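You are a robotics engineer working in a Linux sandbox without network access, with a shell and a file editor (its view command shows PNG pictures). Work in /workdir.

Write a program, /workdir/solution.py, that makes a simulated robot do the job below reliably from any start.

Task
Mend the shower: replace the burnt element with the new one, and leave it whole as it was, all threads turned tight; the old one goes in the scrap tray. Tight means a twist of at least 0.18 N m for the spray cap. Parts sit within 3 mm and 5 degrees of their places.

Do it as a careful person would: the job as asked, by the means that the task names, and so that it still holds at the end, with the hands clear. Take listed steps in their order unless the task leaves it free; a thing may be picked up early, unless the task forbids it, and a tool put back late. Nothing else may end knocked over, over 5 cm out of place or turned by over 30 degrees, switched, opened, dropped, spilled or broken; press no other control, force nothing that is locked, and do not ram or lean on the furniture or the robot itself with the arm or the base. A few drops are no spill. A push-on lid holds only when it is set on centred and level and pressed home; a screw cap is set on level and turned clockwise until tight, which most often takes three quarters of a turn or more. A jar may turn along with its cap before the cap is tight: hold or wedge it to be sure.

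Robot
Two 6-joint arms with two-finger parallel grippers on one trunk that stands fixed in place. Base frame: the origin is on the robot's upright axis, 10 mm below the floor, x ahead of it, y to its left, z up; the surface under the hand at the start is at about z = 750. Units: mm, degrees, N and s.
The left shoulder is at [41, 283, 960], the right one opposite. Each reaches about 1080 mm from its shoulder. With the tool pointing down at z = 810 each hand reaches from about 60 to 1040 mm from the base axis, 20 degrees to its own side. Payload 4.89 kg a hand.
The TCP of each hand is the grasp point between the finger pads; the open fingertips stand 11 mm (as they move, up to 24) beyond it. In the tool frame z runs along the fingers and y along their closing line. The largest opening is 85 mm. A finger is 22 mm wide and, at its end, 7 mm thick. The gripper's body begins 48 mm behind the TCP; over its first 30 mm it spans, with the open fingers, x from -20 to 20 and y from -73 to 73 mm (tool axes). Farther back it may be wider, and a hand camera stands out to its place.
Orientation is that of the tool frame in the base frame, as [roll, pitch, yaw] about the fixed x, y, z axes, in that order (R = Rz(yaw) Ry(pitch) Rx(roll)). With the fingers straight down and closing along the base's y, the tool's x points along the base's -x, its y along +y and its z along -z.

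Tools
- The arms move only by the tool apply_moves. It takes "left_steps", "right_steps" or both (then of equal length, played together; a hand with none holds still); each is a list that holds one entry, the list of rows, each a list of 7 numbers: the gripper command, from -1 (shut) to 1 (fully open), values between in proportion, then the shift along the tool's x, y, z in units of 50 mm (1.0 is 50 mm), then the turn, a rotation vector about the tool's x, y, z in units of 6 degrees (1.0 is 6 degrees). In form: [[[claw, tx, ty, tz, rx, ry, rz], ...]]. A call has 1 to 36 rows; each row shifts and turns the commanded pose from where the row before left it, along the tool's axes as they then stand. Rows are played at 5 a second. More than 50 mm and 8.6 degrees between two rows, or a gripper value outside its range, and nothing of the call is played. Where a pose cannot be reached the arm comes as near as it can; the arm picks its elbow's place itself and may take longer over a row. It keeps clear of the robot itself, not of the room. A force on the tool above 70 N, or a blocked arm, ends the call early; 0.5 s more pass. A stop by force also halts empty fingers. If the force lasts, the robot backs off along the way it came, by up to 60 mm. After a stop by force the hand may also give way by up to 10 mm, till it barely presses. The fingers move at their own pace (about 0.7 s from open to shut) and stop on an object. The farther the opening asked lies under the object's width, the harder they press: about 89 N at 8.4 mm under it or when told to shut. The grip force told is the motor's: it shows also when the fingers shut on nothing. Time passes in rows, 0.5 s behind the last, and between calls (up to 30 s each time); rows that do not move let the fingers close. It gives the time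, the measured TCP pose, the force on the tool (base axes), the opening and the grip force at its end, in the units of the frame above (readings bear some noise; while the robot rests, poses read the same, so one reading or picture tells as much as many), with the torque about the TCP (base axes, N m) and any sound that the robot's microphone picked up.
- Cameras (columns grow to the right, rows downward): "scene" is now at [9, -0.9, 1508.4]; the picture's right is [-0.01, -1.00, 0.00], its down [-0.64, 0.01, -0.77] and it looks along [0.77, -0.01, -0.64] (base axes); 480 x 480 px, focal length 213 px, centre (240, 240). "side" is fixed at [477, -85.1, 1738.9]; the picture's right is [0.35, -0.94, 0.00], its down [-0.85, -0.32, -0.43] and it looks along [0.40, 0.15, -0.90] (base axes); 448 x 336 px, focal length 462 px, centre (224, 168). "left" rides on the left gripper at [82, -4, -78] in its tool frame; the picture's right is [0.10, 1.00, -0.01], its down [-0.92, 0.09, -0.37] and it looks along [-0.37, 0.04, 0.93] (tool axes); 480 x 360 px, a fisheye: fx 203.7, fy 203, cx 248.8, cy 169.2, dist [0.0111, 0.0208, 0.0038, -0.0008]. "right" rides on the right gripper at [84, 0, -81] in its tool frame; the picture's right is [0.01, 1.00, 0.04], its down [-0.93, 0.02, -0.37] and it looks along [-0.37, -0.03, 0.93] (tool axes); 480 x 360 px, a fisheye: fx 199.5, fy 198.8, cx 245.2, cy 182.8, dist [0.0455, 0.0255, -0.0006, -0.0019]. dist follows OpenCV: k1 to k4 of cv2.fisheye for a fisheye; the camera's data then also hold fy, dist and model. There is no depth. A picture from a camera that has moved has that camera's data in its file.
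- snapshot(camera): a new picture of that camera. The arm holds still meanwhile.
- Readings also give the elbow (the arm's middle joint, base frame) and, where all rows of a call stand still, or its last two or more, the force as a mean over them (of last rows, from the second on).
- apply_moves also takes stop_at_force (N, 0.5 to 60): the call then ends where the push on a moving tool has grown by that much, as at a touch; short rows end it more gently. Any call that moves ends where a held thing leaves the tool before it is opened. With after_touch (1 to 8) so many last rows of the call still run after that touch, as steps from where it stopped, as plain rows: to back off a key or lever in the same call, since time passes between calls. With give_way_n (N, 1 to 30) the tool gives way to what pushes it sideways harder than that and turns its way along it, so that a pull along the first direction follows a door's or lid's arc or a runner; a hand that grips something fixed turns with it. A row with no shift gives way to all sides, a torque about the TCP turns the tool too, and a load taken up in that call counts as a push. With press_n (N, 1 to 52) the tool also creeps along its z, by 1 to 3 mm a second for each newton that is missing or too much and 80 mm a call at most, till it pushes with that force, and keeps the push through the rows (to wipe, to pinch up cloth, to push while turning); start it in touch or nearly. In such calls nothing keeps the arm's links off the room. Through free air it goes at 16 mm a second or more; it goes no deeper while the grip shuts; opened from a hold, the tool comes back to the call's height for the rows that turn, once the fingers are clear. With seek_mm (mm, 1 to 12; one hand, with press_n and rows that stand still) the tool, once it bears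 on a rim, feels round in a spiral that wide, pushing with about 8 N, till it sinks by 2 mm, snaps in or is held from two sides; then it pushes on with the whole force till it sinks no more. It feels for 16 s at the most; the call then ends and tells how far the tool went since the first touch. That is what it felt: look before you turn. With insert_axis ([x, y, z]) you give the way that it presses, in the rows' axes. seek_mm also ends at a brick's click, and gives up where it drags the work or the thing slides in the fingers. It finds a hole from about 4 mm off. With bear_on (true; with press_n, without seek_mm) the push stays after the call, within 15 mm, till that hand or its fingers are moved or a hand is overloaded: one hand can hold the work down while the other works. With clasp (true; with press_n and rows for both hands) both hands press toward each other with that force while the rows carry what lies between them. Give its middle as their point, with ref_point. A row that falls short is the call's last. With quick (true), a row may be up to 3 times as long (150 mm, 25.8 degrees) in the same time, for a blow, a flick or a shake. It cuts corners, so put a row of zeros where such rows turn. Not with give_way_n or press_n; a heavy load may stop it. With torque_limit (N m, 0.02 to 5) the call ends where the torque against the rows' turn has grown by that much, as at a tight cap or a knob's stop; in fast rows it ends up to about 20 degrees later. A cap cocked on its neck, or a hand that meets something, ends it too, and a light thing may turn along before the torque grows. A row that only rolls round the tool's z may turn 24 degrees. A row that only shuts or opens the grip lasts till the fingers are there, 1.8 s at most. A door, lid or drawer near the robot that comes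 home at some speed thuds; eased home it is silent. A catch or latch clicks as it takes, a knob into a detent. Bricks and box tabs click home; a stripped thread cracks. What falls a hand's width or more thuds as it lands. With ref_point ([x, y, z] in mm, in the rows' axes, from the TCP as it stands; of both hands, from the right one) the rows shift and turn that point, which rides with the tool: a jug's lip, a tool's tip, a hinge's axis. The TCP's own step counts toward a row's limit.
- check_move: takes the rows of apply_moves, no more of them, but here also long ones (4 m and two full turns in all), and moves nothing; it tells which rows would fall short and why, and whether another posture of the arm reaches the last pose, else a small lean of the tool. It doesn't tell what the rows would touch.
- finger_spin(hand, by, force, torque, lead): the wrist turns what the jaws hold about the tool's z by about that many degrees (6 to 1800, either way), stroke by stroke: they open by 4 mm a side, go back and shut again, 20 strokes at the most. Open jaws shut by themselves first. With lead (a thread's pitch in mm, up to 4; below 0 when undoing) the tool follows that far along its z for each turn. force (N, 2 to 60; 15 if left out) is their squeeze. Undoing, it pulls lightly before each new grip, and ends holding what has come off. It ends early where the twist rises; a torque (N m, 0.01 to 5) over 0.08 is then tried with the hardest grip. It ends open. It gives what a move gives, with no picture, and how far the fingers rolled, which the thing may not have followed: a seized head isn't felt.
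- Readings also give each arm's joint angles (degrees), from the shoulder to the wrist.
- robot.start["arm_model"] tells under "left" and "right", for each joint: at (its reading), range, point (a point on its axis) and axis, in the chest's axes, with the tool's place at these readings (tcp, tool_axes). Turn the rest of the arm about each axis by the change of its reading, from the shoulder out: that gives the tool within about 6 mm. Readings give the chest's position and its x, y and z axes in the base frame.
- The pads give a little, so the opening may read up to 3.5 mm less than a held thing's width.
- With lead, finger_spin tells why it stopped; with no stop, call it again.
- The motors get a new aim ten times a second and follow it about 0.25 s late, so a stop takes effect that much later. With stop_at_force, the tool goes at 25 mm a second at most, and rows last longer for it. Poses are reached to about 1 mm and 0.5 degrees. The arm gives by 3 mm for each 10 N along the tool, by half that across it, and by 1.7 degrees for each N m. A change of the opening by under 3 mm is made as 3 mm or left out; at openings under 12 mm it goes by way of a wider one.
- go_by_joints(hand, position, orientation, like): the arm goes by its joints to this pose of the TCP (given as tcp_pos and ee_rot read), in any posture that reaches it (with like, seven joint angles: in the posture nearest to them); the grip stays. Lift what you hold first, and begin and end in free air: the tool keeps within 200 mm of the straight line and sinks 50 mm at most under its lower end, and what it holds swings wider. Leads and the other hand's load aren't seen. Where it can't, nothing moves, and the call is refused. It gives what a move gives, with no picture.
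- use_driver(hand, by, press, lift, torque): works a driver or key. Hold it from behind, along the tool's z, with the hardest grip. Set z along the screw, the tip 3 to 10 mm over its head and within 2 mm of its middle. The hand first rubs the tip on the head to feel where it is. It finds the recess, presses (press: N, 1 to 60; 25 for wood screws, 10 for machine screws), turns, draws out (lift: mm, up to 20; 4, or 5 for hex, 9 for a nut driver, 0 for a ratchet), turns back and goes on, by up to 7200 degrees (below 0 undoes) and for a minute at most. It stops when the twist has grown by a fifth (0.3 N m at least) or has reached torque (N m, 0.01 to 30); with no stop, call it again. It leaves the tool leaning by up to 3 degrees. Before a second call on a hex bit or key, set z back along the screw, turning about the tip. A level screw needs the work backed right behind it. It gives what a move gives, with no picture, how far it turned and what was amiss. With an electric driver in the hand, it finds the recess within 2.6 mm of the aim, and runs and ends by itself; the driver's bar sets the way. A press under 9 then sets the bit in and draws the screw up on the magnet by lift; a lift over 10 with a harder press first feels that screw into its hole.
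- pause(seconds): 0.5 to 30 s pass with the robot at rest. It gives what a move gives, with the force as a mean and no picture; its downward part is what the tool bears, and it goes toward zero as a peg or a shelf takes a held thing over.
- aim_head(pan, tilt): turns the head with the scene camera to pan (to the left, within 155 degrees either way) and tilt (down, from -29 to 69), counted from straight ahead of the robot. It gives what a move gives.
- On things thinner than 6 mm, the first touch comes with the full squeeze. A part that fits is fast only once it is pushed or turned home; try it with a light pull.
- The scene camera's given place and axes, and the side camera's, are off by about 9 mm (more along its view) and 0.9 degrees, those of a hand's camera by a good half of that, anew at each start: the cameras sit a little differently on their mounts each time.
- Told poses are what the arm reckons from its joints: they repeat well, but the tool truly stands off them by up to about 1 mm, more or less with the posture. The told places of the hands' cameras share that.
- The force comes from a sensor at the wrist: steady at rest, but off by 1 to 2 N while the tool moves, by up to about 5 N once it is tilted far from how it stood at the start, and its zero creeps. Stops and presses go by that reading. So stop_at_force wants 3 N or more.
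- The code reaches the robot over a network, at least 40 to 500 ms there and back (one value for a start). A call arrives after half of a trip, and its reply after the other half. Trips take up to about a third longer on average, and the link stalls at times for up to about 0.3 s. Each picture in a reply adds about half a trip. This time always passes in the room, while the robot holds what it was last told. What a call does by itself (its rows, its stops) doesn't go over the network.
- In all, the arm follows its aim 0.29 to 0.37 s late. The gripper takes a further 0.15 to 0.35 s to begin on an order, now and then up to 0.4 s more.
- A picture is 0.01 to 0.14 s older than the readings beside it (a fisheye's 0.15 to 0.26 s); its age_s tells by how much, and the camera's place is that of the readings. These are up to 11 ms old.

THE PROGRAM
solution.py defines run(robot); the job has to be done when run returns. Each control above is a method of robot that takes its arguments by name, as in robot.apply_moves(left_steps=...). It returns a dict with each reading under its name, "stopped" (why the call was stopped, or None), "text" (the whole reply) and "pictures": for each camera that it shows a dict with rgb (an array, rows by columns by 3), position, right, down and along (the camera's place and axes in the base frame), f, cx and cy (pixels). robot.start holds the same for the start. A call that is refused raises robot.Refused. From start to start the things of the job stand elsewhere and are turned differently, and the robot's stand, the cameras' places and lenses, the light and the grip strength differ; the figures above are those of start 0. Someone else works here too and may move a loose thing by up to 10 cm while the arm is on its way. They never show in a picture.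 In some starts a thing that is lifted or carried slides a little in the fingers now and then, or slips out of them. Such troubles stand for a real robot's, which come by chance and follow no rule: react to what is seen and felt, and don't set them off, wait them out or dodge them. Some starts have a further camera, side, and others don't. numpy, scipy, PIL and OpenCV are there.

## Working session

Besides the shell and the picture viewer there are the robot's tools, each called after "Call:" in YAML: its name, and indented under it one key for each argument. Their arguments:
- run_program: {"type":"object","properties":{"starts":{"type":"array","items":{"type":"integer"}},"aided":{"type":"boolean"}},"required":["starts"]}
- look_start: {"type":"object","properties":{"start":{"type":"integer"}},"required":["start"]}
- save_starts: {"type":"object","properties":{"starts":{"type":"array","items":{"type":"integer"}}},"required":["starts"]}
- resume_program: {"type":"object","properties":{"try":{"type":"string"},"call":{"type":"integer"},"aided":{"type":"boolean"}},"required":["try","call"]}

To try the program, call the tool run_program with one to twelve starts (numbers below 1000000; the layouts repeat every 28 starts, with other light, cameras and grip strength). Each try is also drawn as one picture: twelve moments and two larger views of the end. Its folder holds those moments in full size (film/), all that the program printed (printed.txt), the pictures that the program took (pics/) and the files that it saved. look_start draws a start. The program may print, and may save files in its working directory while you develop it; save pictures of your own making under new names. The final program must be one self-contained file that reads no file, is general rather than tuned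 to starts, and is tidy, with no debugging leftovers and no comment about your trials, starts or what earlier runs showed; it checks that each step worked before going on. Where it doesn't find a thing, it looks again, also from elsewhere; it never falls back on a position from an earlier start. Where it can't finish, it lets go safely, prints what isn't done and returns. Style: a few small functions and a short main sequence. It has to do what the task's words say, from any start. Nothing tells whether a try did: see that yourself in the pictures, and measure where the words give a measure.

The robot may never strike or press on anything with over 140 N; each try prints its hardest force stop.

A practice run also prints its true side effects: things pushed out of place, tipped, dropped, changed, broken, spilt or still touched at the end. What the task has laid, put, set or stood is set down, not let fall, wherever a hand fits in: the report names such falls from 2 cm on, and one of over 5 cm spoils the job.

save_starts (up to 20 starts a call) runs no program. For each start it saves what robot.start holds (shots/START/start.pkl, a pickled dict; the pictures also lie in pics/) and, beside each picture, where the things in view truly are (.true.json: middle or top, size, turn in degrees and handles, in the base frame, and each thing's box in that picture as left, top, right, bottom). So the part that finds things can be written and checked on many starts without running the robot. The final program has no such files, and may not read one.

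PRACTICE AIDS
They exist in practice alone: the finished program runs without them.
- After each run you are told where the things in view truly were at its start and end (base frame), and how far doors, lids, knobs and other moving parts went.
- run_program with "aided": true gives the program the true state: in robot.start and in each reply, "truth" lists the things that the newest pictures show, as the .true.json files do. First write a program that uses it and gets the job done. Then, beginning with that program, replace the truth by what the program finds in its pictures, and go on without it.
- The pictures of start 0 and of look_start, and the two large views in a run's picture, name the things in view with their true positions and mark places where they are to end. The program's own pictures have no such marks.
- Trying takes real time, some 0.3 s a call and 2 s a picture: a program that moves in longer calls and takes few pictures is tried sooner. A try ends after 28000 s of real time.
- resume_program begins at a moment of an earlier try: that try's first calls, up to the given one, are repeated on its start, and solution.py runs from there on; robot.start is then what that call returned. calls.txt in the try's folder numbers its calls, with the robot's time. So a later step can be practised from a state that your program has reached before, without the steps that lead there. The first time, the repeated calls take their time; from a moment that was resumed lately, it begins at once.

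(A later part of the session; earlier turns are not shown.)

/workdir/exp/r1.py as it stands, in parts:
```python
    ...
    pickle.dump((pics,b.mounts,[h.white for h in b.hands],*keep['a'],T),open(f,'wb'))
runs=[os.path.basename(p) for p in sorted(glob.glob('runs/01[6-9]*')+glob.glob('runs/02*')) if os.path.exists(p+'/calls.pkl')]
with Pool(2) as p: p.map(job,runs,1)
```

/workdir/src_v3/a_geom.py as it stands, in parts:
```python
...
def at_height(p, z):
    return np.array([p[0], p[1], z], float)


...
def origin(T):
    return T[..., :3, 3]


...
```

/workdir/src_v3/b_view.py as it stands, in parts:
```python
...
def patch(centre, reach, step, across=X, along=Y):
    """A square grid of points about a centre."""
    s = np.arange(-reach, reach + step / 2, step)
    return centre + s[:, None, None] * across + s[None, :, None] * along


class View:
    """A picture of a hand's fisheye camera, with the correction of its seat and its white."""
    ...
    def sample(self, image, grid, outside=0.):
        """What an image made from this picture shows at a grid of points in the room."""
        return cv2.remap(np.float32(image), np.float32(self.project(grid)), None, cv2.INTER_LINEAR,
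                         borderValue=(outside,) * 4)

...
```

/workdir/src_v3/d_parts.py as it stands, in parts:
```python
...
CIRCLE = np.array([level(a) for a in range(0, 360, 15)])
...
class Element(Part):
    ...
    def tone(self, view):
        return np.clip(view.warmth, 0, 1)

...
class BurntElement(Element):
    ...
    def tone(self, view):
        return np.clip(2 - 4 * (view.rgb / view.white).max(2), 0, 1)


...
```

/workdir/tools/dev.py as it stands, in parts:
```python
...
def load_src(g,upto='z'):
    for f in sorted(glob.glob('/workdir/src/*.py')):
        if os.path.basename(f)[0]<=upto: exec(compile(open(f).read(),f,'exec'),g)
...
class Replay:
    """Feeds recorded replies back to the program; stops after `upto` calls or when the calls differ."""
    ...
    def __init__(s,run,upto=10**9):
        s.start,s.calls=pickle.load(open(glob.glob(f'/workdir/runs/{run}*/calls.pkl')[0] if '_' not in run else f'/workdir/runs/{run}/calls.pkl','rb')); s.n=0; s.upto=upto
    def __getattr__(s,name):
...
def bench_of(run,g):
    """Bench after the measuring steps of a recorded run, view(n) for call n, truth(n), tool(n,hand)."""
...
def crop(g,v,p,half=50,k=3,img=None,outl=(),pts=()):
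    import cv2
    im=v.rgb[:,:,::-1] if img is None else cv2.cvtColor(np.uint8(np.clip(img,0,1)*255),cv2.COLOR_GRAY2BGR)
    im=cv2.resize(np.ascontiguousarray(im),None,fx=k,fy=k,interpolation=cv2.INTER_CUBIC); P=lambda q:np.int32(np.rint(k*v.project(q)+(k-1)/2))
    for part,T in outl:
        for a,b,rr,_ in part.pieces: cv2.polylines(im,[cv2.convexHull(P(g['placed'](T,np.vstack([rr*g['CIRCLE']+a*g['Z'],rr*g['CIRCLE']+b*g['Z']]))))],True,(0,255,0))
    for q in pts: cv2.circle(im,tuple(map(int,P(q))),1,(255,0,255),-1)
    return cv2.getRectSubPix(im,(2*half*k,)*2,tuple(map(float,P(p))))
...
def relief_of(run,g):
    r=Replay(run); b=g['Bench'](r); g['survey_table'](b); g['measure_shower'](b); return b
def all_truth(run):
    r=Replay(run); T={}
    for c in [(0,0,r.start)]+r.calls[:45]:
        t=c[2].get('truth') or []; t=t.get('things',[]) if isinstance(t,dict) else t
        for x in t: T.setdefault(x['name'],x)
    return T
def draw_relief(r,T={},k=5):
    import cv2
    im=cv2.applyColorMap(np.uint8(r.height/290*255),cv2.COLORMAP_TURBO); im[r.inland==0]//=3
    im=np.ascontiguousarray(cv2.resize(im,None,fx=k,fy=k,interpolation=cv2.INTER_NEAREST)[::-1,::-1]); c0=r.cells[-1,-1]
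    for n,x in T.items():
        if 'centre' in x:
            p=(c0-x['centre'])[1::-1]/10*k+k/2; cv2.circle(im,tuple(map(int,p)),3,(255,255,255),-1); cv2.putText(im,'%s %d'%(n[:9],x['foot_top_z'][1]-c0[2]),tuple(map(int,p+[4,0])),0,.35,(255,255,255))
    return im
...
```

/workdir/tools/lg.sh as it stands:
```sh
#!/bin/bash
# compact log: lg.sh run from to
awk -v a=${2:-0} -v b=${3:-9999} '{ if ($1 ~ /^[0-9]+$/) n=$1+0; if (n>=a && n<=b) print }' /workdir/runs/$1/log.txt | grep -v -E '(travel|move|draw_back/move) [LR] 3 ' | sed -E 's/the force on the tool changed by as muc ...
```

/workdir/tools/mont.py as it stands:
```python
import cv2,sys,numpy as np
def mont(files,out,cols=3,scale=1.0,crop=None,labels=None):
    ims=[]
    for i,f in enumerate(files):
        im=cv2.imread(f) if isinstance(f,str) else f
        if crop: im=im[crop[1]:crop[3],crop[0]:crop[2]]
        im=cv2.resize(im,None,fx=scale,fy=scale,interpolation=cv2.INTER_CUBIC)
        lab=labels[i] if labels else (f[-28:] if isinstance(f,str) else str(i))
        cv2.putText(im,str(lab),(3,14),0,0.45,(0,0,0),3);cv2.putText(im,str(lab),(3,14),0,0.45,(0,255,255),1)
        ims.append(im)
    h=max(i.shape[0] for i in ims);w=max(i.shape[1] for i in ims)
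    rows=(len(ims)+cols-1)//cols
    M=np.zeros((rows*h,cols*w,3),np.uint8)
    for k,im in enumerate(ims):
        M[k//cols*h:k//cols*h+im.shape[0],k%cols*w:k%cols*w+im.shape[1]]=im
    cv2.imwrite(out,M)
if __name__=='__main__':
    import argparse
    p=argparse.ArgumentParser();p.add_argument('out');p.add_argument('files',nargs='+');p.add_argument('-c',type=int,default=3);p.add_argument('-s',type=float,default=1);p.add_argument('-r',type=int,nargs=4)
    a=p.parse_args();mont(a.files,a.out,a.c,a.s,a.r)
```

Call:
run_program:
  starts: [29,30,32,33,35,37,39,40,45,46,48,52]
  aided: true

```text
start 29: the program ran to its end; ended at 965 s after 378 calls; force stops 0; side effects: none; picture: runs/021_start29/film.png
truly, at the start (base frame, mm): new element middle [918.0, -390.0, 749.0], turned -164.0 degrees; spray cap middle [850.0, -167.0, 837.0], turned 74.0 degrees; scrap top [909.0, 98.0, 741.0], turned -99.0 degrees; wooden block middle [768.0, -427.0, 747.0], turned -48.0 degrees; hand soap bottle middle [746.0, -41.0, 864.0], turned 52.0 degrees
truly, at the end (base frame, mm): new element middle [850.0, -167.0, 824.0], turned -101.0 degrees; spray cap middle [850.0, -167.0, 835.0], turned -14.0 degrees; scrap top [909.0, 98.0, 741.0], turned -99.0 degrees
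The shower is mended.
calls 378 real 779 s cpu 28 s

start 30: the program ran to its end; ended at 1007 s after 461 calls; force stops 0; side effects: none; picture: runs/021_start30/film.png
truly, at the start (base frame, mm): new element middle [760.0, -205.0, 749.0], turned -154.0 degrees; spray cap middle [851.0, -123.0, 846.0], turned 25.0 degrees; scrap top [802.0, 158.0, 740.0], turned -88.0 degrees; hand soap bottle middle [712.0, -42.0, 863.0], turned -139.0 degrees; wooden block middle [913.0, -422.0, 746.0], turned -30.0 degrees
truly, at the end (base frame, mm): heating cup middle [851.0, -123.0, 841.0], turned -83.0 degrees; new element middle [851.0, -123.0, 833.0], turned 95.0 degrees; spray cap middle [851.0, -123.0, 845.0], turned -37.0 degrees; burnt element middle [804.0, 159.0, 753.0], turned -114.0 degrees; scrap top [808.0, 155.0, 740.0], turned -88.0 degrees
Trying to plug the new element in: the right arm has no clear way.
Trying to plug the new element in: the right arm has no clear way.
Trying to plug the new element in: the right arm has no clear way.
The shower is mended.
calls 461 real 863 s cpu 32 s

start 32: the program ran to its end; ended at 963 s after 387 calls; force stops 0; side effects: none; picture: runs/021_start32/film.png
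truly, at the start (base frame, mm): new element middle [815.0, -209.0, 744.0], turned -85.0 degrees; spray cap middle [851.0, 36.0, 829.0], turned -87.0 degrees; scrap top [813.0, 313.0, 737.0], turned -89.0 degrees; hand soap bottle middle [665.0, -311.0, 860.0], turned -98.0 degrees; hair cream tub middle [681.0, -99.0, 808.0], turned 177.0 degrees; hand torch middle [646.0, 128.0, 816.0], turned 102.0 degrees
truly, at the end (base frame, mm): new element middle [851.0, 36.0, 818.0], turned -89.0 degrees; spray cap middle [851.0, 36.0, 829.0], turned -31.0 degrees; burnt element middle [805.0, 318.0, 748.0], turned 106.0 degrees; scrap top [813.0, 313.0, 737.0], turned -89.0 degrees; hand soap bottle middle [665.0, -311.0, 860.0], turned -98.0 degrees; hand torch middle [646.0, 128.0, 816.0], turned 102.0 degrees
Trying to lift the heating cup off: the heating cup slipped out of the fingers.
Trying to plug the new element in: there is no room to take the new element.
Trying to plug the new element in: there is no room to take the new element.
Trying to plug the new element in: there is no room to take the new element.
Trying to plug the new element in: there is no room to take the new element.
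Trying to plug the new element in: there is no room to take the new element.
The shower is mended.
calls 387 real 790 s cpu 30 s

start 33: the program ran to its end; ended at 705 s after 317 calls; force stops 0; side effects: none; picture: runs/021_start33/film.png
truly, at the start (base frame, mm): new element middle [886.0, -274.0, 742.0], turned -108.0 degrees; spray cap middle [816.0, 52.0, 827.0], turned 1.0 degrees; scrap top [802.0, 333.0, 735.0], turned -99.0 degrees; citric acid beaker middle [688.0, -71.0, 776.0], turned 43.0 degrees; wooden block middle [852.0, -171.0, 740.0], turned -73.0 degrees
truly, at the end (base frame, mm): new element middle [816.0, 52.0, 816.0], turned -90.0 degrees; spray cap middle [816.0, 52.0, 826.0], turned 125.0 degrees; burnt element middle [805.0, 332.0, 746.0], turned 68.0 degrees; scrap top [802.0, 333.0, 735.0], turned -99.0 degrees
The shower is mended.
calls 317 real 601 s cpu 27 s

start 35: the program ran to its end; ended at 743 s after 353 calls; force stops 0; side effects: none; picture: runs/021_start35/film.png
truly, at the start (base frame, mm): new element middle [802.0, -203.0, 756.0], turned -102.0 degrees; spray cap middle [857.0, -33.0, 844.0], turned 117.0 degrees; scrap top [944.0, 210.0, 748.0], turned -103.0 degrees; tallow tub middle [691.0, 220.0, 840.0], turned -13.0 degrees; wooden block middle [741.0, -244.0, 754.0], turned -53.0 degrees
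truly, at the end (base frame, mm): heating cup middle [858.0, -32.0, 838.0], turned -105.0 degrees; new element middle [857.0, -33.0, 831.0], turned 76.0 degrees; spray cap middle [857.0, -33.0, 842.0], turned 40.0 degrees; burnt element middle [939.0, 199.0, 760.0], turned 135.0 degrees; scrap top [944.0, 210.0, 748.0], turned -103.0 degrees; tallow tub middle [691.0, 220.0, 840.0], turned -13.0 degrees
Trying to put the heating cup back: the heating cup is no longer where it was.
The shower is mended.
calls 353 real 626 s cpu 28 s

start 37: the program ran to its end; ended at 358 s after 174 calls; force stops 0; side effects: es cap is still touched; picture: runs/021_start37/film.png
truly, at the start (base frame, mm): new element middle [960.0, -334.0, 756.0], turned 118.0 degrees; spray cap middle [901.0, -140.0, 845.0], turned -20.0 degrees; scrap top [930.0, 128.0, 748.0], turned -81.0 degrees; dish soap bottle middle [742.0, -331.0, 841.0], turned -113.0 degrees; cotton pad pack middle [696.0, 58.0, 836.0], turned -37.0 degrees
truly, at the end (base frame, mm): heating cup middle [901.0, -140.0, 841.0], turned -98.0 degrees; new element middle [960.0, -334.0, 756.0], turned 118.0 degrees; spray cap middle [629.0, -530.0, 815.0], turned 103.0 degrees; scrap top [930.0, 128.0, 748.0], turned -81.0 degrees; dish soap bottle middle [742.0, -331.0, 841.0], turned -113.0 degrees; wooden block middle [869.0, -448.0, 753.0], turned -95.0 degrees
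Trying to unscrew the spray cap: the spray cap did not come to rest where it should.
Trying to unscrew the spray cap: the spray cap did not come to rest where it should.
Trying to unscrew the spray cap: the spray cap did not come to rest where it should.
Trying to unscrew the spray cap: the spray cap did not come to rest where it should.
Trying to unscrew the spray cap: the spray cap did not come to rest where it should.
Trying to unscrew the spray cap: the spray cap did not come to rest where it should.
Trying to take the hands away: the spray cap did not come to rest where it should.
Trying to take the hands away: the spray cap did not come to rest where it should.
Trying to take the hands away: the spray cap did not come to rest where it should.
Trying to take the hands away: the spray cap did not come to rest where it should.
Trying to take the hands away: the spray cap did not come to rest where it should.
Trying to take the hands away: the spray cap did not come to rest where it should.
Not done: unscrew the spray cap, lift the heating cup off, pull the burnt element out and lay it in the scrap tray, find the socket's holes, plug the new element in, put the heating cup back, screw the spray cap on, turn the spray cap tight
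calls 174 real 331 s cpu 19 s

start 39: the program ran to its end; ended at 834 s after 315 calls; force stops 0; side effects: none; picture: runs/021_start39/film.png
truly, at the start (base frame, mm): new element middle [819.0, -179.0, 743.0], turned -117.0 degrees; spray cap middle [850.0, 71.0, 827.0], turned -86.0 degrees; scrap top [838.0, 360.0, 735.0], turned -70.0 degrees; cotton pad pack middle [777.0, -392.0, 824.0], turned 50.0 degrees; wooden block middle [907.0, -214.0, 759.0], turned 41.0 degrees
truly, at the end (base frame, mm): new element middle [850.0, 71.0, 816.0], turned -86.0 degrees; spray cap middle [850.0, 71.0, 827.0], turned -72.0 degrees; burnt element middle [839.0, 363.0, 747.0], turned 106.0 degrees; scrap top [838.0, 360.0, 735.0], turned -70.0 degrees; cotton pad pack middle [777.0, -392.0, 824.0], turned 50.0 degrees
The shower is mended.
calls 315 real 679 s cpu 26 s

start 40: the program ran to its end; ended at 808 s after 336 calls; force stops 0; side effects: none; picture: runs/021_start40/film.png
truly, at the start (base frame, mm): new element middle [957.0, -212.0, 751.0], turned 52.0 degrees; spray cap middle [848.0, 21.0, 846.0], turned 163.0 degrees; scrap top [794.0, 278.0, 742.0], turned -92.0 degrees; hand soap bottle middle [698.0, -96.0, 866.0], turned 38.0 degrees; wooden block middle [820.0, -253.0, 749.0], turned -84.0 degrees
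truly, at the end (base frame, mm): new element middle [848.0, 21.0, 832.0], turned 95.0 degrees; spray cap middle [848.0, 21.0, 844.0], turned 28.0 degrees; burnt element middle [782.0, 240.0, 755.0], turned 98.0 degrees; scrap top [794.0, 278.0, 742.0], turned -92.0 degrees
The shower is mended.
calls 336 real 680 s cpu 26 s

start 45: the program ran to its end; ended at 766 s after 354 calls; force stops 0; side effects: none; picture: runs/021_start45/film.png
truly, at the start (base frame, mm): new element middle [842.0, -540.0, 755.0], turned -69.0 degrees; spray cap middle [824.0, -268.0, 853.0], turned -29.0 degrees; scrap top [861.0, 8.0, 746.0], turned -88.0 degrees; hand torch middle [660.0, 0.0, 825.0], turned -31.0 degrees; hand soap bottle middle [660.0, -182.0, 869.0], turned 83.0 degrees
truly, at the end (base frame, mm): heating cup middle [825.0, -269.0, 848.0], turned -105.0 degrees; new element middle [825.0, -268.0, 841.0], turned 80.0 degrees; spray cap middle [824.0, -268.0, 852.0], turned -53.0 degrees; burnt element middle [826.0, -8.0, 759.0], turned 16.0 degrees; scrap top [861.0, 8.0, 746.0], turned -88.0 degrees; hand soap bottle middle [660.0, -182.0, 869.0], turned 83.0 degrees
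The shower is mended.
calls 354 real 640 s cpu 29 s

start 46: the program ran to its end; ended at 2691 s after 1129 calls; force stops 0; side effects: none; picture: runs/021_start46/film.png
truly, at the start (base frame, mm): new element middle [757.0, 58.0, 755.0], turned 165.0 degrees; spray cap middle [830.0, 129.0, 843.0], turned 83.0 degrees; scrap top [748.0, 408.0, 747.0], turned -75.0 degrees; glued pipe middle [601.0, 272.0, 798.0], turned -81.0 degrees; scrap tray middle [748.0, 408.0, 757.0], turned -75.0 degrees; wooden block middle [842.0, -125.0, 752.0], turned -73.0 degrees
truly, at the end (base frame, mm): heating cup middle [600.0, 99.0, 769.0], turned 4.0 degrees; new element middle [757.0, 58.0, 755.0], turned 165.0 degrees; spray cap middle [509.0, 459.0, 773.0], turned -55.0 degrees; burnt element middle [753.0, 414.0, 759.0], turned -87.0 degrees; scrap top [748.0, 408.0, 747.0], turned -75.0 degrees; glued pipe middle [601.0, 272.0, 798.0], turned -81.0 degrees
Trying to plug the new element in: the new element was not found.
Trying to plug the new element in: the new element was not found.
Trying to plug the new element in: the new element was not found.
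Trying to plug the new element in: the new element was not found.
Trying to plug the new element in: the new element was not found.
Trying to plug the new element in: the new element was not found.
Not done: plug the new element in, put the heating cup back, screw the spray cap on, turn the spray cap tight
calls 1129 real 1699 s cpu 115 s

start 48: the program ran to its end; ended at 1079 s after 502 calls; force stops 0; side effects: none; picture: runs/021_start48/film.png
truly, at the start (base frame, mm): new element middle [959.0, -316.0, 761.0], turned -64.0 degrees; spray cap middle [883.0, -93.0, 856.0], turned 18.0 degrees; scrap top [893.0, 170.0, 752.0], turned -106.0 degrees; dish soap bottle middle [689.0, 205.0, 845.0], turned -119.0 degrees; cotton pad pack middle [725.0, -59.0, 840.0], turned 84.0 degrees; tallow tub middle [815.0, -512.0, 843.0], turned 156.0 degrees
truly, at the end (base frame, mm): heating cup middle [885.0, -92.0, 851.0], turned -99.0 degrees; new element middle [883.0, -93.0, 843.0], turned -99.0 degrees; spray cap middle [883.0, -93.0, 855.0], turned -85.0 degrees; burnt element middle [899.0, 173.0, 765.0], turned 152.0 degrees; scrap top [894.0, 169.0, 752.0], turned -105.0 degrees; dish soap bottle middle [689.0, 205.0, 845.0], turned -119.0 degrees
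Trying to pull the burnt element out and lay it in the scrap tray: the burnt element slipped out of the fingers.
Trying to plug the new element in: the new element slipped out of the fingers.
Trying to plug the new element in: the new element slipped out of the fingers.
The shower is mended.
calls 502 real 923 s cpu 36 s

start 52: the program ran to its end; ended at 473 s after 215 calls; force stops 0; side effects: none; picture: runs/021_start52/film.png
truly, at the start (base frame, mm): new element middle [790.0, -447.0, 762.0], turned 118.0 degrees; spray cap middle [885.0, -263.0, 858.0], turned -103.0 degrees; scrap top [937.0, 15.0, 752.0], turned -115.0 degrees; dish soap bottle middle [754.0, -174.0, 846.0], turned 93.0 degrees; hand torch middle [702.0, -15.0, 832.0], turned -6.0 degrees; wooden block middle [883.0, -543.0, 759.0], turned -143.0 degrees
truly, at the end (base frame, mm): heating cup middle [630.0, -320.0, 778.0], turned 176.0 degrees; new element middle [790.0, -447.0, 762.0], turned 118.0 degrees; spray cap middle [630.0, -530.0, 781.0], turned -93.0 degrees; burnt element middle [752.0, 160.0, 762.0], turned 90.0 degrees; scrap top [937.0, 15.0, 752.0], turned -115.0 degrees
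Trying to pull the burnt element out and lay it in the scrap tray: there is no room to set the burnt element down.
Trying to pull the burnt element out and lay it in the scrap tray: there is no room to set the burnt element down.
Trying to pull the burnt element out and lay it in the scrap tray: there is no room to set the burnt element down.
Trying to pull the burnt element out and lay it in the scrap tray: there is no room to set the burnt element down.
Trying to pull the burnt element out and lay it in the scrap tray: there is no room to set the burnt element down.
Trying to pull the burnt element out and lay it in the scrap tray: there is no room to set the burnt element down.
Not done: pull the burnt element out and lay it in the scrap tray, find the socket's holes, plug the new element in, put the heating cup back, screw the spray cap on, turn the spray cap tight
calls 215 real 389 s cpu 24 s
```

```bash
cd /workdir && grep -E '!!' runs/021*/log.txt | cut -c1-220; echo; grep -E 'table_height|fit_holes' runs/021_start37/log.txt | head -5; tools/lg.sh 021_start37 70 90 200 | grep -v SNAP; cat tools/dev.py | grep -E '^def|^class'
```

```text
runs/021_start30/log.txt:   !! SLID burnt element right [-0.2 -0.6 41.5] 55 -> [ 3.2 -0.2 40.2] 63 at 157 scrap_burnt/set_down/lower/feel
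runs/021_start30/log.txt:   !! MOVED scrap tray base [802. 158. 751.] 0 -> [807. 156. 751.] 0 at 157 scrap_burnt/set_down/lower/feel
runs/021_start30/log.txt:   !! MOVED new element base [607.  99. 749.] 92 -> [614.  99. 749.] 92 at 201 fit_element/fetch/pass_over_table/set_down/let_go/draw_back/move
runs/021_start32/log.txt:   !! SLID heating cup left [ 0.9  0.8 14.6] 0 -> [-16.1   3.3 209.4] 83 at 101 remove_cup/put_aside/park/set_down/bring/travel
runs/021_start35/log.txt:   !! MOVED heating cup base [ 660. -410.  770.] 0 -> [ 688. -360.  770.] 0 at 255 fit_cup/fetch/take_up/pick/travel
runs/021_start37/log.txt:   !! SLID spray cap right [-0.2 -0.1 13.8] 2 -> [ 0.8  1.3 26.9] 3 at 82 remove_cap/put_aside/park/set_down/bring/travel
runs/021_start39/log.txt:   !! SLID new element left [ 0.6 -0.  37.1] 2 -> [ 1.5 -1.4 33.1] 0 at 211 fit_element
runs/021_start48/log.txt:   !! SLID burnt element left [-1.3  0.1 12.2] 92 -> [-39.9  -7.7 273.2] 92 at 153 scrap_burnt/look_at_tray/look_at/travel
runs/021_start48/log.txt:   !! SLID new element right [ 0.3 -0.4 41.9] 55 -> [-76.2  -3.6  77.5] 104 at 276 fit_element/measure_element/show_foot/move
runs/021_start48/log.txt:   !! SLID new element right [-0.3  0.  40.9] 44 -> [130.4 -34.5   6.6] 84 at 316 fit_element/measure_element/travel

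   > table_height 742.0
   > table_height 742.0
   > fit_holes [ 901.7 -140.4  874.8] ax[  0.   0. -90.] size 0.986
   > fit_holes [ 901.8 -140.8  875. ] ax[  0.   0. -90.] size 0.986
   > fit_holes [ 900.9 -139.2  872.6] ax[  0.   0. -90.] size 0.986
70 t173 remove_cap/put_aside/take_out/unscrew/regrip/move R 32 [901.3 -140.4 862.9] [180. 0.1 59.7] F [-0.3 -0.5 0.1] Tz 0.0 w 70.3 g 0.1 
72 t176 remove_cap/put_aside/take_out/unscrew/regrip/grasp/jaws R 3 [901.5 -140.5 863.2] [180. 0.1 60.3] F [-0.3 -0.9 0.7] Tz 0.0 w 53.1 g 19.3 
73 t184 remove_cap/put_aside/take_out/unscrew/twist R 35 [901.5 -140.7 865.1] [180. 0. -59.8] F [-0.9 0.3 -2.1] Tz 0.01 w 53.1 g 19.5 
74 t185 remove_cap/put_aside/take_out/unscrew/holds_fast/feel R 9 {'saf': 5} [901.5 -140.7 865.1] [180. 0. -59.8] F [-1.1 0.3 -1.5] Tz 0.02 w 53.1 g 19.1 STOP row 4 force 
75 t187 remove_cap/put_aside/take_out/unscrew/regrip/release/jaws R 3 [901.5 -140.7 865.1] [180. 0. -59.8] F [0. 0.6 0.5] Tz 0.0 w 70.3 g 0.1 
76 t195 remove_cap/put_aside/take_out/unscrew/regrip/move R 33 [901.5 -140.8 865.9] [179.9 -0.1 59.8] F [0.1 0. 0.6] Tz 0.02 w 70.3 g 0.1 
78 t198 remove_cap/put_aside/take_out/unscrew/regrip/grasp/jaws R 3 [901.9 -140.8 864.8] [-179.6 0.1 59.8] F [0.7 -0.1 0.6] Tz 0.01 w 53.1 g 19.3 
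79 t206 remove_cap/put_aside/take_out/unscrew/twist R 35 [900.2 -139.8 867.8] [-179.6 0. -60.3] F [-0.3 0.1 0.1] Tz 0.0 w 52.8 g 17.9 
80 t208 remove_cap/put_aside/take_out/unscrew/holds_fast/feel R 9 {'saf': 5} [900.4 -139.9 874.2] [-179.6 0. -60.3] F [1.1 0.2 0.2] Tz 0.02 w 52.8 g 18.1 
81 t213 remove_cap/put_aside/take_out/lift_out/feel R 17 {'saf': 20} [899.9 -140.3 920.8] [-179.6 0. -60.3] F [0.2 -0.6 -0.1] Tz 0.0 w 52.8 g 18.2 
82 t221 remove_cap/put_aside/park/set_down/bring/travel R 35 [630.7 -531.3 827.9] [-180. 0.3 -179.9] F [0.2 -0.6 0.7] Tz 0.0 w 53.1 g 18.4 
 !! SLID spray cap right [-0.2 -0.1 13.8] 2 -> [0.8 1.3 26.9] 3 at 82 remove_cap/put_aside/park/set_down/bring/travel
 > fit_holes [609.6 -518.7 849.8] ax[-0.3 -0. -89.7] size 0.986
 > fit spray cap 0.00 mid [609.4 -518.7 818.7] ax[-0.3 -0. -89.7] d [20.2 11.3 -5.5] [-0. -0. 0.3]
 > inspect [0.2 0. -16. ] ax[0.1 0. 89.9]
87 t228 remove_cap/put_aside/park/set_down/lower/feel R 10 {'saf': 4.0} [630.4 -529.9 805.2] [179.9 -0.2 179.6] F [-0.3 0. 0.5] Tz 0.0 w 53.1 g 18.0 STOP row 8 force 
88 t229 remove_cap/put_aside/park/set_down/move R 4 [629.9 -529.7 845.3] [179.9 -0.2 179.6] F [0.5 0.3 0.1] Tz 0.0 w 53.1 g 18.6 
TROUBLE remove_cap/put_aside/park/set_down the spray cap did not come to rest where it should
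90 t233 remove_cap/put_aside/park/set_down/bring/travel R 5 [629.9 -529.7 828.6] [180. 0.3 -179.9] F [1.1 0.7 0.5] Tz 0.02 w 53.1 g 18.9 
def load_src(g,upto='z'):
def survey(s): return pickle.load(open(f'/workdir/runs/012_start{s}/data.pkl','rb'))
def views_of(s,g,tags=None):
def saved():
class Done(BaseException): pass
class Replay:
def bench_of(run,g):
def crop(g,v,p,half=50,k=3,img=None,outl=(),pts=()):
def snaps(run,word):
def relief_of(run,g):
def all_truth(run):
def draw_relief(r,T={},k=5):
def cached(g):
def tagged(run,g):
```

View /workdir/runs/021_start37/film.png

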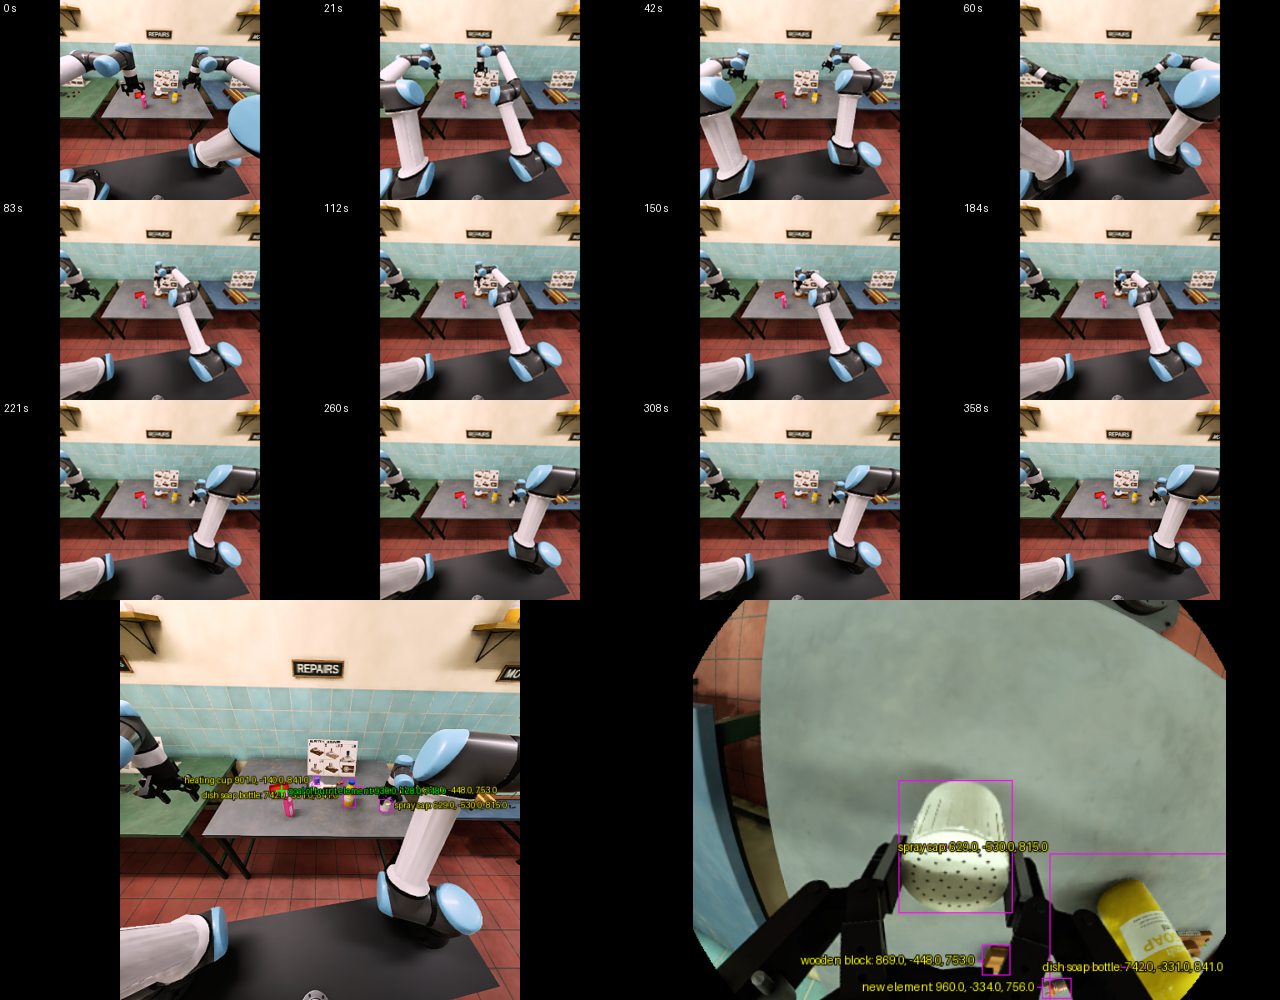

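```bash
cd /workdir && grep -nE '> find new|TROUBLE' runs/021_start46/log.txt | sed -E 's/ +/ /g; s/\[ /[/g' | head -24 | cut -c1-160; sed -n '/^def bench_of/,/^def relief_of/p' tools/dev.py
```

```text
57: > find new element 0.68 mid [758.5 58.4 754.9] ax[28.8 61.2 0. ]
193: > find new element 0.68 mid [735.7 22.6 754.2] ax[-34.4 -55.6 0. ]
200: > find new element 0.63 mid [735. 23.5 754.2] ax[-37.3 -52.7 0. ]
207: > find new element 0.68 mid [737.6 21.1 754.2] ax[-30.1 -59.9 0. ]
213: > find new element 0.63 mid [738.5 20.7 754.2] ax[-26.4 -63.6 0. ]
220: > find new element 0.07 mid [580.8 57. 754.2] ax[-14.2 75.8 0. ]
228: > find new element 0.56 mid [771.7 94.6 769. ] ax[0. 0. -90.]
235: > find new element 0.67 mid [736.1 21.8 754.2] ax[-32.7 -57.3 0. ]
242: > find new element 0.62 mid [737.2 21.3 754.2] ax[-30.5 -59.5 0. ]
251: > find new element 0.63 mid [758.1 15.3 769. ] ax[0. 0. -90.]
260: > find new element 0.63 mid [739.2 19.6 754.2] ax[-24.3 -65.7 0. ]
267: > find new element 0.55 mid [728.4 73.2 769. ] ax[0. 0. -90.]
274: > find new element 0.64 mid [738.5 21.3 754.2] ax[-27.6 -62.4 0. ]
281: > find new element 0.62 mid [737.4 21.3 754.2] ax[-30.5 -59.5 0. ]
290: > find new element 0.70 mid [727.6 14.7 769. ] ax[0. 0. -90.]
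299: > find new element 0.61 mid [738.8 19.3 754.2] ax[-23.7 -66.3 0. ]
306: > find new element 0.43 mid [1007. 149.9 769. ] ax[0. 0. -90.]
314: > find new element 0.57 mid [1012.6 137.3 754.2] ax[21.6 -68.4 0. ]
322: > find new element 0.56 mid [1061.2 49.4 754.2] ax[18.4 -71.6 0. ]
330: > find new element 0.54 mid [1055.6 65.4 754.2] ax[24.5 -65.5 0. ]
339: > find new element 0.40 mid [894.1 4.2 769. ] ax[0. 0. -90.]
348: > find new element 0.22 mid [595. 269.4 769. ] ax[0. 0. -90.]
355: > find new element 0.31 mid [737.5 486.1 754.2] ax[-78.3 -11.7 0. ]
362: > find new element 0.41 mid [710.3 340.7 769. ] ax[0. 0. -90.]
def bench_of(run,g):
    """Bench after the measuring steps of a recorded run, view(n) for call n, truth(n), tool(n,hand)."""
    r=Replay(run); b=g['Bench'](r); f=f'/workdir/runs/{run}/cal.pkl'
    def view(n):
        (c,p),=r.calls[n-1][2]['pictures'].items(); h=b.hands[int(c=='right')]; v=g['View'](p,h.mount,h.white); v.cam=c; return v
    def truth(n):
        t=r.calls[n-1][2].get('truth') or []; t=t.get('things',[]) if isinstance(t,dict) else t
        return {x['name']:x for x in t}
    def tool(n,name):
        for m in range(n-1,-1,-1):
            if r.calls[m][0]!='snapshot':
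                h=b.hands[int(name=='right')]; h.read(r.calls[m][2]); return h.pose
    if os.path.exists(f): m,w,b.table,b.size,b.socket=pickle.load(open(f,'rb'))
    else:
        b.size=1
        try: g['survey_table'](b); g['measure_shower'](b); b.size=b.cap.size
        except (Done,g['Trouble']) as e: print('replay ended at',r.n,repr(e))
        m,w=b.mounts.copy(),[h.white.copy() for h in b.hands]; pickle.dump((m,w,b.table,b.size,b.socket),open(f,'wb'))
    b.mounts[:]=m
    for h,x in zip(b.hands,w): h.white[:]=x
    return b,view,truth,tool
def crop(g,v,p,half=50,k=3,img=None,outl=(),pts=()):
    import cv2
    im=v.rgb[:,:,::-1] if img is None else cv2.cvtColor(np.uint8(np.clip(img,0,1)*255),cv2.COLOR_GRAY2BGR)
    im=cv2.resize(np.ascontiguousarray(im),None,fx=k,fy=k,interpolation=cv2.INTER_CUBIC); P=lambda q:np.int32(np.rint(k*v.project(q)+(k-1)/2))
    for part,T in outl:
        for a,b,rr,_ in part.pieces: cv2.polylines(im,[cv2.convexHull(P(g['placed'](T,np.vstack([rr*g['CIRCLE']+a*g['Z'],rr*g['CIRCLE']+b*g['Z']]))))],True,(0,255,0))
    for q in pts: cv2.circle(im,tuple(map(int,P(q))),1,(255,0,255),-1)
    return cv2.getRectSubPix(im,(2*half*k,)*2,tuple(map(float,P(p))))
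def snaps(run,word):
    return [int(l.split()[0]) for l in open(f'/workdir/runs/{run}/log.txt') if ' SNAP ' in l and all(w in l.split()[1] for w in word.split())]
def relief_of(run,g):
```

```bash
cd /workdir && grep -E 'fit_element.*SNAP' runs/021_start46/log.txt | head -3 | cut -c1-200; ls runs/021_start46/pics | head -50 | tail -14; sed -n '/^def relief_of/,/^def cached/p' tools/dev.py; cat tools/mont.py | head -20
```

```text
155 fit_element/fetch/locate/look_for/look_at SNAP left heating c [600, 99, 769] y4 t0; new eleme [757, 58, 755] y165 t92; spray cap [509, 459, 773] y-55 t0; burnt ele [753, 414, 759] y-87 t92
158 fit_element/fetch/locate/look_for/look_at SNAP left heating c [600, 99, 769] y4 t0; new eleme [757, 58, 755] y165 t92; spray cap [509, 459, 773] y-55 t0; burnt ele [753, 414, 759] y-87 t92
161 fit_element/fetch/locate/look_for/look_at SNAP left heating c [600, 99, 769] y4 t0; new eleme [757, 58, 755] y165 t92; spray cap [509, 459, 773] y-55 t0; burnt ele [753, 414, 759] y-87 t92
058_left.json
058_left.png
062_left.json
062_left.png
065_left.json
065_left.png
069_left.json
069_left.png
1004_right.json
1004_right.png
1007_right.json
1007_right.png
100_left.json
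100_left.png
def relief_of(run,g):
    r=Replay(run); b=g['Bench'](r); g['survey_table'](b); g['measure_shower'](b); return b
def all_truth(run):
    r=Replay(run); T={}
    for c in [(0,0,r.start)]+r.calls[:45]:
        t=c[2].get('truth') or []; t=t.get('things',[]) if isinstance(t,dict) else t
        for x in t: T.setdefault(x['name'],x)
    return T
def draw_relief(r,T={},k=5):
    import cv2
    im=cv2.applyColorMap(np.uint8(r.height/290*255),cv2.COLORMAP_TURBO); im[r.inland==0]//=3
    im=np.ascontiguousarray(cv2.resize(im,None,fx=k,fy=k,interpolation=cv2.INTER_NEAREST)[::-1,::-1]); c0=r.cells[-1,-1]
    for n,x in T.items():
        if 'centre' in x:
            p=(c0-x['centre'])[1::-1]/10*k+k/2; cv2.circle(im,tuple(map(int,p)),3,(255,255,255),-1); cv2.putText(im,'%s %d'%(n[:9],x['foot_top_z'][1]-c0[2]),tuple(map(int,p+[4,0])),0,.35,(255,255,255))
    return im
def cached(g):
import cv2,sys,numpy as np
def mont(files,out,cols=3,scale=1.0,crop=None,labels=None):
    ims=[]
    for i,f in enumerate(files):
        im=cv2.imread(f) if isinstance(f,str) else f
        if crop: im=im[crop[1]:crop[3],crop[0]:crop[2]]
        im=cv2.resize(im,None,fx=scale,fy=scale,interpolation=cv2.INTER_CUBIC)
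        lab=labels[i] if labels else (f[-28:] if isinstance(f,str) else str(i))
        cv2.putText(im,str(lab),(3,14),0,0.45,(0,0,0),3);cv2.putText(im,str(lab),(3,14),0,0.45,(0,255,255),1)
        ims.append(im)
    h=max(i.shape[0] for i in ims);w=max(i.shape[1] for i in ims)
    rows=(len(ims)+cols-1)//cols
    M=np.zeros((rows*h,cols*w,3),np.uint8)
    for k,im in enumerate(ims):
        M[k//cols*h:k//cols*h+im.shape[0],k%cols*w:k%cols*w+im.shape[1]]=im
    cv2.imwrite(out,M)
if __name__=='__main__':
    import argparse
    p=argparse.ArgumentParser();p.add_argument('out');p.add_argument('files',nargs='+');p.add_argument('-c',type=int,default=3);p.add_argument('-s',type=float,default=1);p.add_argument('-r',type=int,nargs=4)
    a=p.parse_args();mont(a.files,a.out,a.c,a.s,a.r)
```

```bash
cd /workdir && cat > /tmp/a.py <<'E'
import sys; sys.path.insert(0,'tools')
from dev import *
from mont import mont
g={}; load_src(g)
run='021_start46'
b,view,truth,tool=bench_of(run,g); bb=relief_of(run,g)
v=view(155); p=np.array([757,58,755.]); el=g['Element'](b.size)
mont([v.rgb[:,:,::-1].copy(),crop(g,v,p,60,3),crop(g,v,p,60,3,img=el.tone(v)),draw_relief(bb.relief,all_truth(run),4)[40:400,80:560]],'v/a.png',2)
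E
python3 /tmp/a.py
```

```text
(no output)
```

View /workdir/v/a.png

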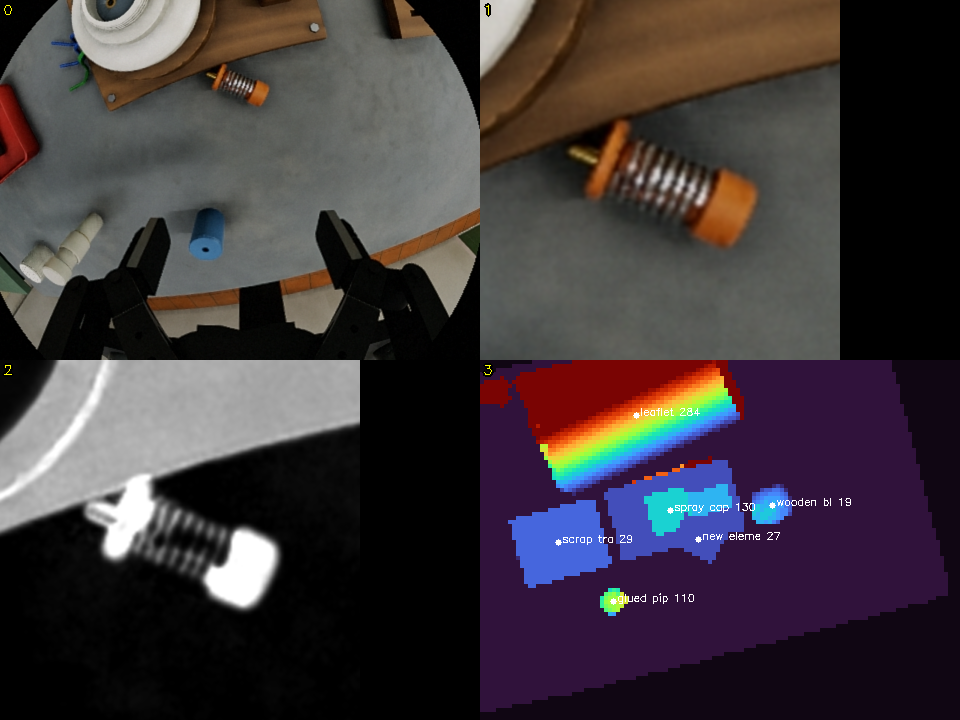

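```bash
cd /workdir && nproc && cat > /tmp/cal.py <<'E'
import sys,glob,os; sys.path.insert(0,'tools')
from dev import *
from multiprocessing import Pool
g={}; load_src(g); g['cv2'].setNumThreads(1)
def f(run):
    try: bench_of(run,g)
    except Exception as e: return run,repr(e)
runs=[os.path.basename(r) for r in sorted(glob.glob('runs/01[6-8]_*')+glob.glob('runs/02*')) if os.path.exists(r+'/calls.pkl') and not os.path.exists(r+'/cal.pkl')]
print(len(runs),[x for x in Pool(4).map(f,runs) if x])
E
OMP_NUM_THREADS=1 timeout 550 python3 /tmp/cal.py | tail -5; ls runs/*/cal.pkl | wc -l
```

```text
2
20 []
47
```

```bash
cd /workdir && cat > /tmp/ds.py <<'E'
# dataset: close looks at the table (look_at / pick), with the true place of the new element
import sys,glob,os,pickle; sys.path.insert(0,'tools')
from dev import *
g={}; load_src(g); D=[]
for r in sorted(glob.glob('runs/*/cal.pkl')):
    run=r.split('/')[1]
    if run[:3] in('019','015'): continue
    b,view,truth,tool=bench_of(run,g); R=Replay(run); k=0
    for l in open(f'runs/{run}/log.txt'):
        if ' SNAP ' not in l: continue
        n,w=l.split()[:2]; n=int(n)
        if not(w.endswith(('look_at','pick'))) or 'measure_shower' in w: continue
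        k+=1
        if k>40: break
        (c,p),=R.calls[n-1][2]['pictures'].items(); h=b.hands[int(c=='right')]
        D.append(dict(run=run,n=n,where=w,pic=p,mount=h.mount.copy(),white=h.white.copy(),size=b.size,table=b.table,socket=b.socket,truth=truth(n)))
pickle.dump(D,open('cache/close.pkl','wb')); print(len(D))
E
python3 /tmp/ds.py; cat > /tmp/a.py <<'E'
import sys,pickle; sys.path.insert(0,'tools')
from dev import *
g={}; load_src(g); globals().update(g)
D=pickle.load(open('cache/close.pkl','rb')); seen=set()
print(D[0]['truth'].get('new element'), [k for k in D[5]['truth']])
for d in D:
    t=d['truth'].get('new element')
    if not t or 'fit_element' not in d['where'] or d['run'] in seen: continue
    v=View(d['pic'],d['mount'],d['white']); c=np.array(t['centre'],float)
    if norm(c-v.place)>330: continue
    seen.add(d['run'])
    P=patch(c,25,1); w=v.sample(v.warmth,P); top=w>np.percentile(w,88); rgb=np.median(v.sample(v.rgb/v.white,P)[top],0)
    s=at_height(origin(d['socket']),d['table']+12); Q=(s+62*CIRCLE)[None]; w2=v.sample(v.warmth,Q); ok=w2>.25
    hs=lambda c:cv2.cvtColor(np.float32([[c]]),cv2.COLOR_RGB2HSV)[0,0].round(2)
    print(d['run'],'el %.2f'%np.median(w[top]),hs(rgb),('wood %.2f %s'%(np.median(w2[ok]),hs(np.median(v.sample(v.rgb/v.white,Q)[ok],0))) if ok.sum()>4 else ''))
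E
python3 /tmp/a.py
```

```text
558
{'name': 'new element', 'centre': [818.0, -179.0, 743.0], 'size': [24.0, 24.0, 53.0], 'yaw': -117.0, 'tilt': 92, 'foot_top_z': [728.0, 757.0]} ['heating cup', 'new element', 'spray cap', 'burnt element', 'scrap', 'scrap tray', 'wooden block', 'cotton pad pack']
016_start11 el 1.08 [26.35  0.8   1.64] wood 0.65 [29.39  0.71  0.51]
016_start2 el 1.35 [26.39  0.89  1.63] wood 0.92 [26.06  0.88  0.48]
017_start1 el 1.07 [29.47  0.81  1.24] 
017_start10 el 1.11 [26.97  0.81  1.45] wood 0.69 [26.1   0.64  0.54]
017_start13 el 1.47 [22.82  0.92  1.53] wood 1.09 [20.86  0.95  0.43]
017_start2 el 1.34 [25.93  0.88  1.62] wood 0.93 [26.24  0.88  0.48]
017_start8 el 1.33 [22.46  0.9   1.03] wood 0.72 [24.99  0.61  0.71]
018_start10 el 1.22 [24.31  0.84  1.29] 
018_start13 el 1.47 [23.01  0.92  1.51] wood 1.08 [20.78  0.95  0.4 ]
018_start14 el 0.95 [23.74  0.75  1.15] wood 0.67 [27.12  0.69  0.33]
018_start15 el 1.20 [25.26  0.84  1.42] 
018_start16 el 1.01 [26.2   0.76  1.26] wood 0.67 [25.77  0.81  0.31]
018_start19 el 1.06 [24.17  0.78  1.52] 
018_start21 el 1.27 [26.5   0.89  1.17] 
018_start22 el 1.10 [25.79  0.8   1.34] wood 0.87 [26.22  0.83  0.36]
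018_start23 el 1.04 [19.59  0.74  1.45] 
018_start25 el 1.09 [25.17  0.8   1.17] 
018_start27 el 0.99 [22.28  0.74  1.32] wood 0.59 [19.94  0.52  0.54]
018_start6 el 1.10 [22.77  0.79  1.48] wood 0.67 [23.44  0.58  0.6 ]
020_start0 el 1.10 [28.39  0.81  1.24] wood 0.72 [27.18  0.76  0.4 ]
020_start14 el 0.98 [24.29  0.76  1.18] wood 0.70 [26.67  0.71  0.33]
020_start21 el 1.27 [27.12  0.89  1.23] 
020_start25 el 1.13 [23.44  0.84  0.96] 
020_start27 el 0.99 [22.64  0.74  1.48] wood 0.60 [19.73  0.52  0.58]
020_start3 el 1.10 [26.25  0.8   1.18] wood 0.70 [24.54  0.73  0.38]
020_start6 el 1.10 [23.52  0.8   1.45] wood 0.66 [24.41  0.59  0.57]
020_start8 el 1.34 [21.91  0.89  1.1 ] wood 0.69 [25.56  0.6   0.75]
021_start29 el 1.07 [30.22  0.82  0.97] 
021_start30 el 1.19 [26.42  0.83  1.25] wood 0.85 [25.56  0.83  0.38]
021_start32 el 0.95 [28.82  0.76  1.13] 
021_start33 el 1.20 [22.41  0.86  1.11] 
021_start35 el 1.23 [26.83  0.85  1.54] 
021_start39 el 1.18 [26.07  0.83  1.52] wood 0.66 [24.77  0.78  0.27]
021_start40 el 1.06 [22.63  0.78  1.07] 
021_start45 el 1.06 [29.44  0.8   1.1 ] 
021_start46 el 1.22 [23.81  0.85  1.27] wood 0.70 [26.15  0.64  0.61]
021_start48 el 1.33 [28.79  0.89  1.45] 
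```

```bash
cd /workdir && cat >> tools/dev.py <<'E'
def relief_cached(run,g):
    f=f'/workdir/runs/{run}/relief.pkl'
    if not os.path.exists(f): pickle.dump(relief_of(run,g).relief.__dict__,open(f,'wb'))
    r=g['Relief'].__new__(g['Relief']); r.__dict__=pickle.load(open(f,'rb')); return r
E
cat > /tmp/cal2.py <<'E'
import sys,glob,os; sys.path.insert(0,'tools')
from dev import *
from multiprocessing import Pool
g={}; load_src(g); g['cv2'].setNumThreads(1)
def f(run):
    try: relief_cached(run,g)
    except BaseException as e: return run,repr(e)
runs=sorted({d['run'] for d in pickle.load(open('cache/close.pkl','rb'))})
print(len(runs),[x for x in Pool(2).map(f,runs) if x])
E
OMP_NUM_THREADS=1 timeout 570 python3 /tmp/cal2.py | tail -5
```

```text
39 []
```

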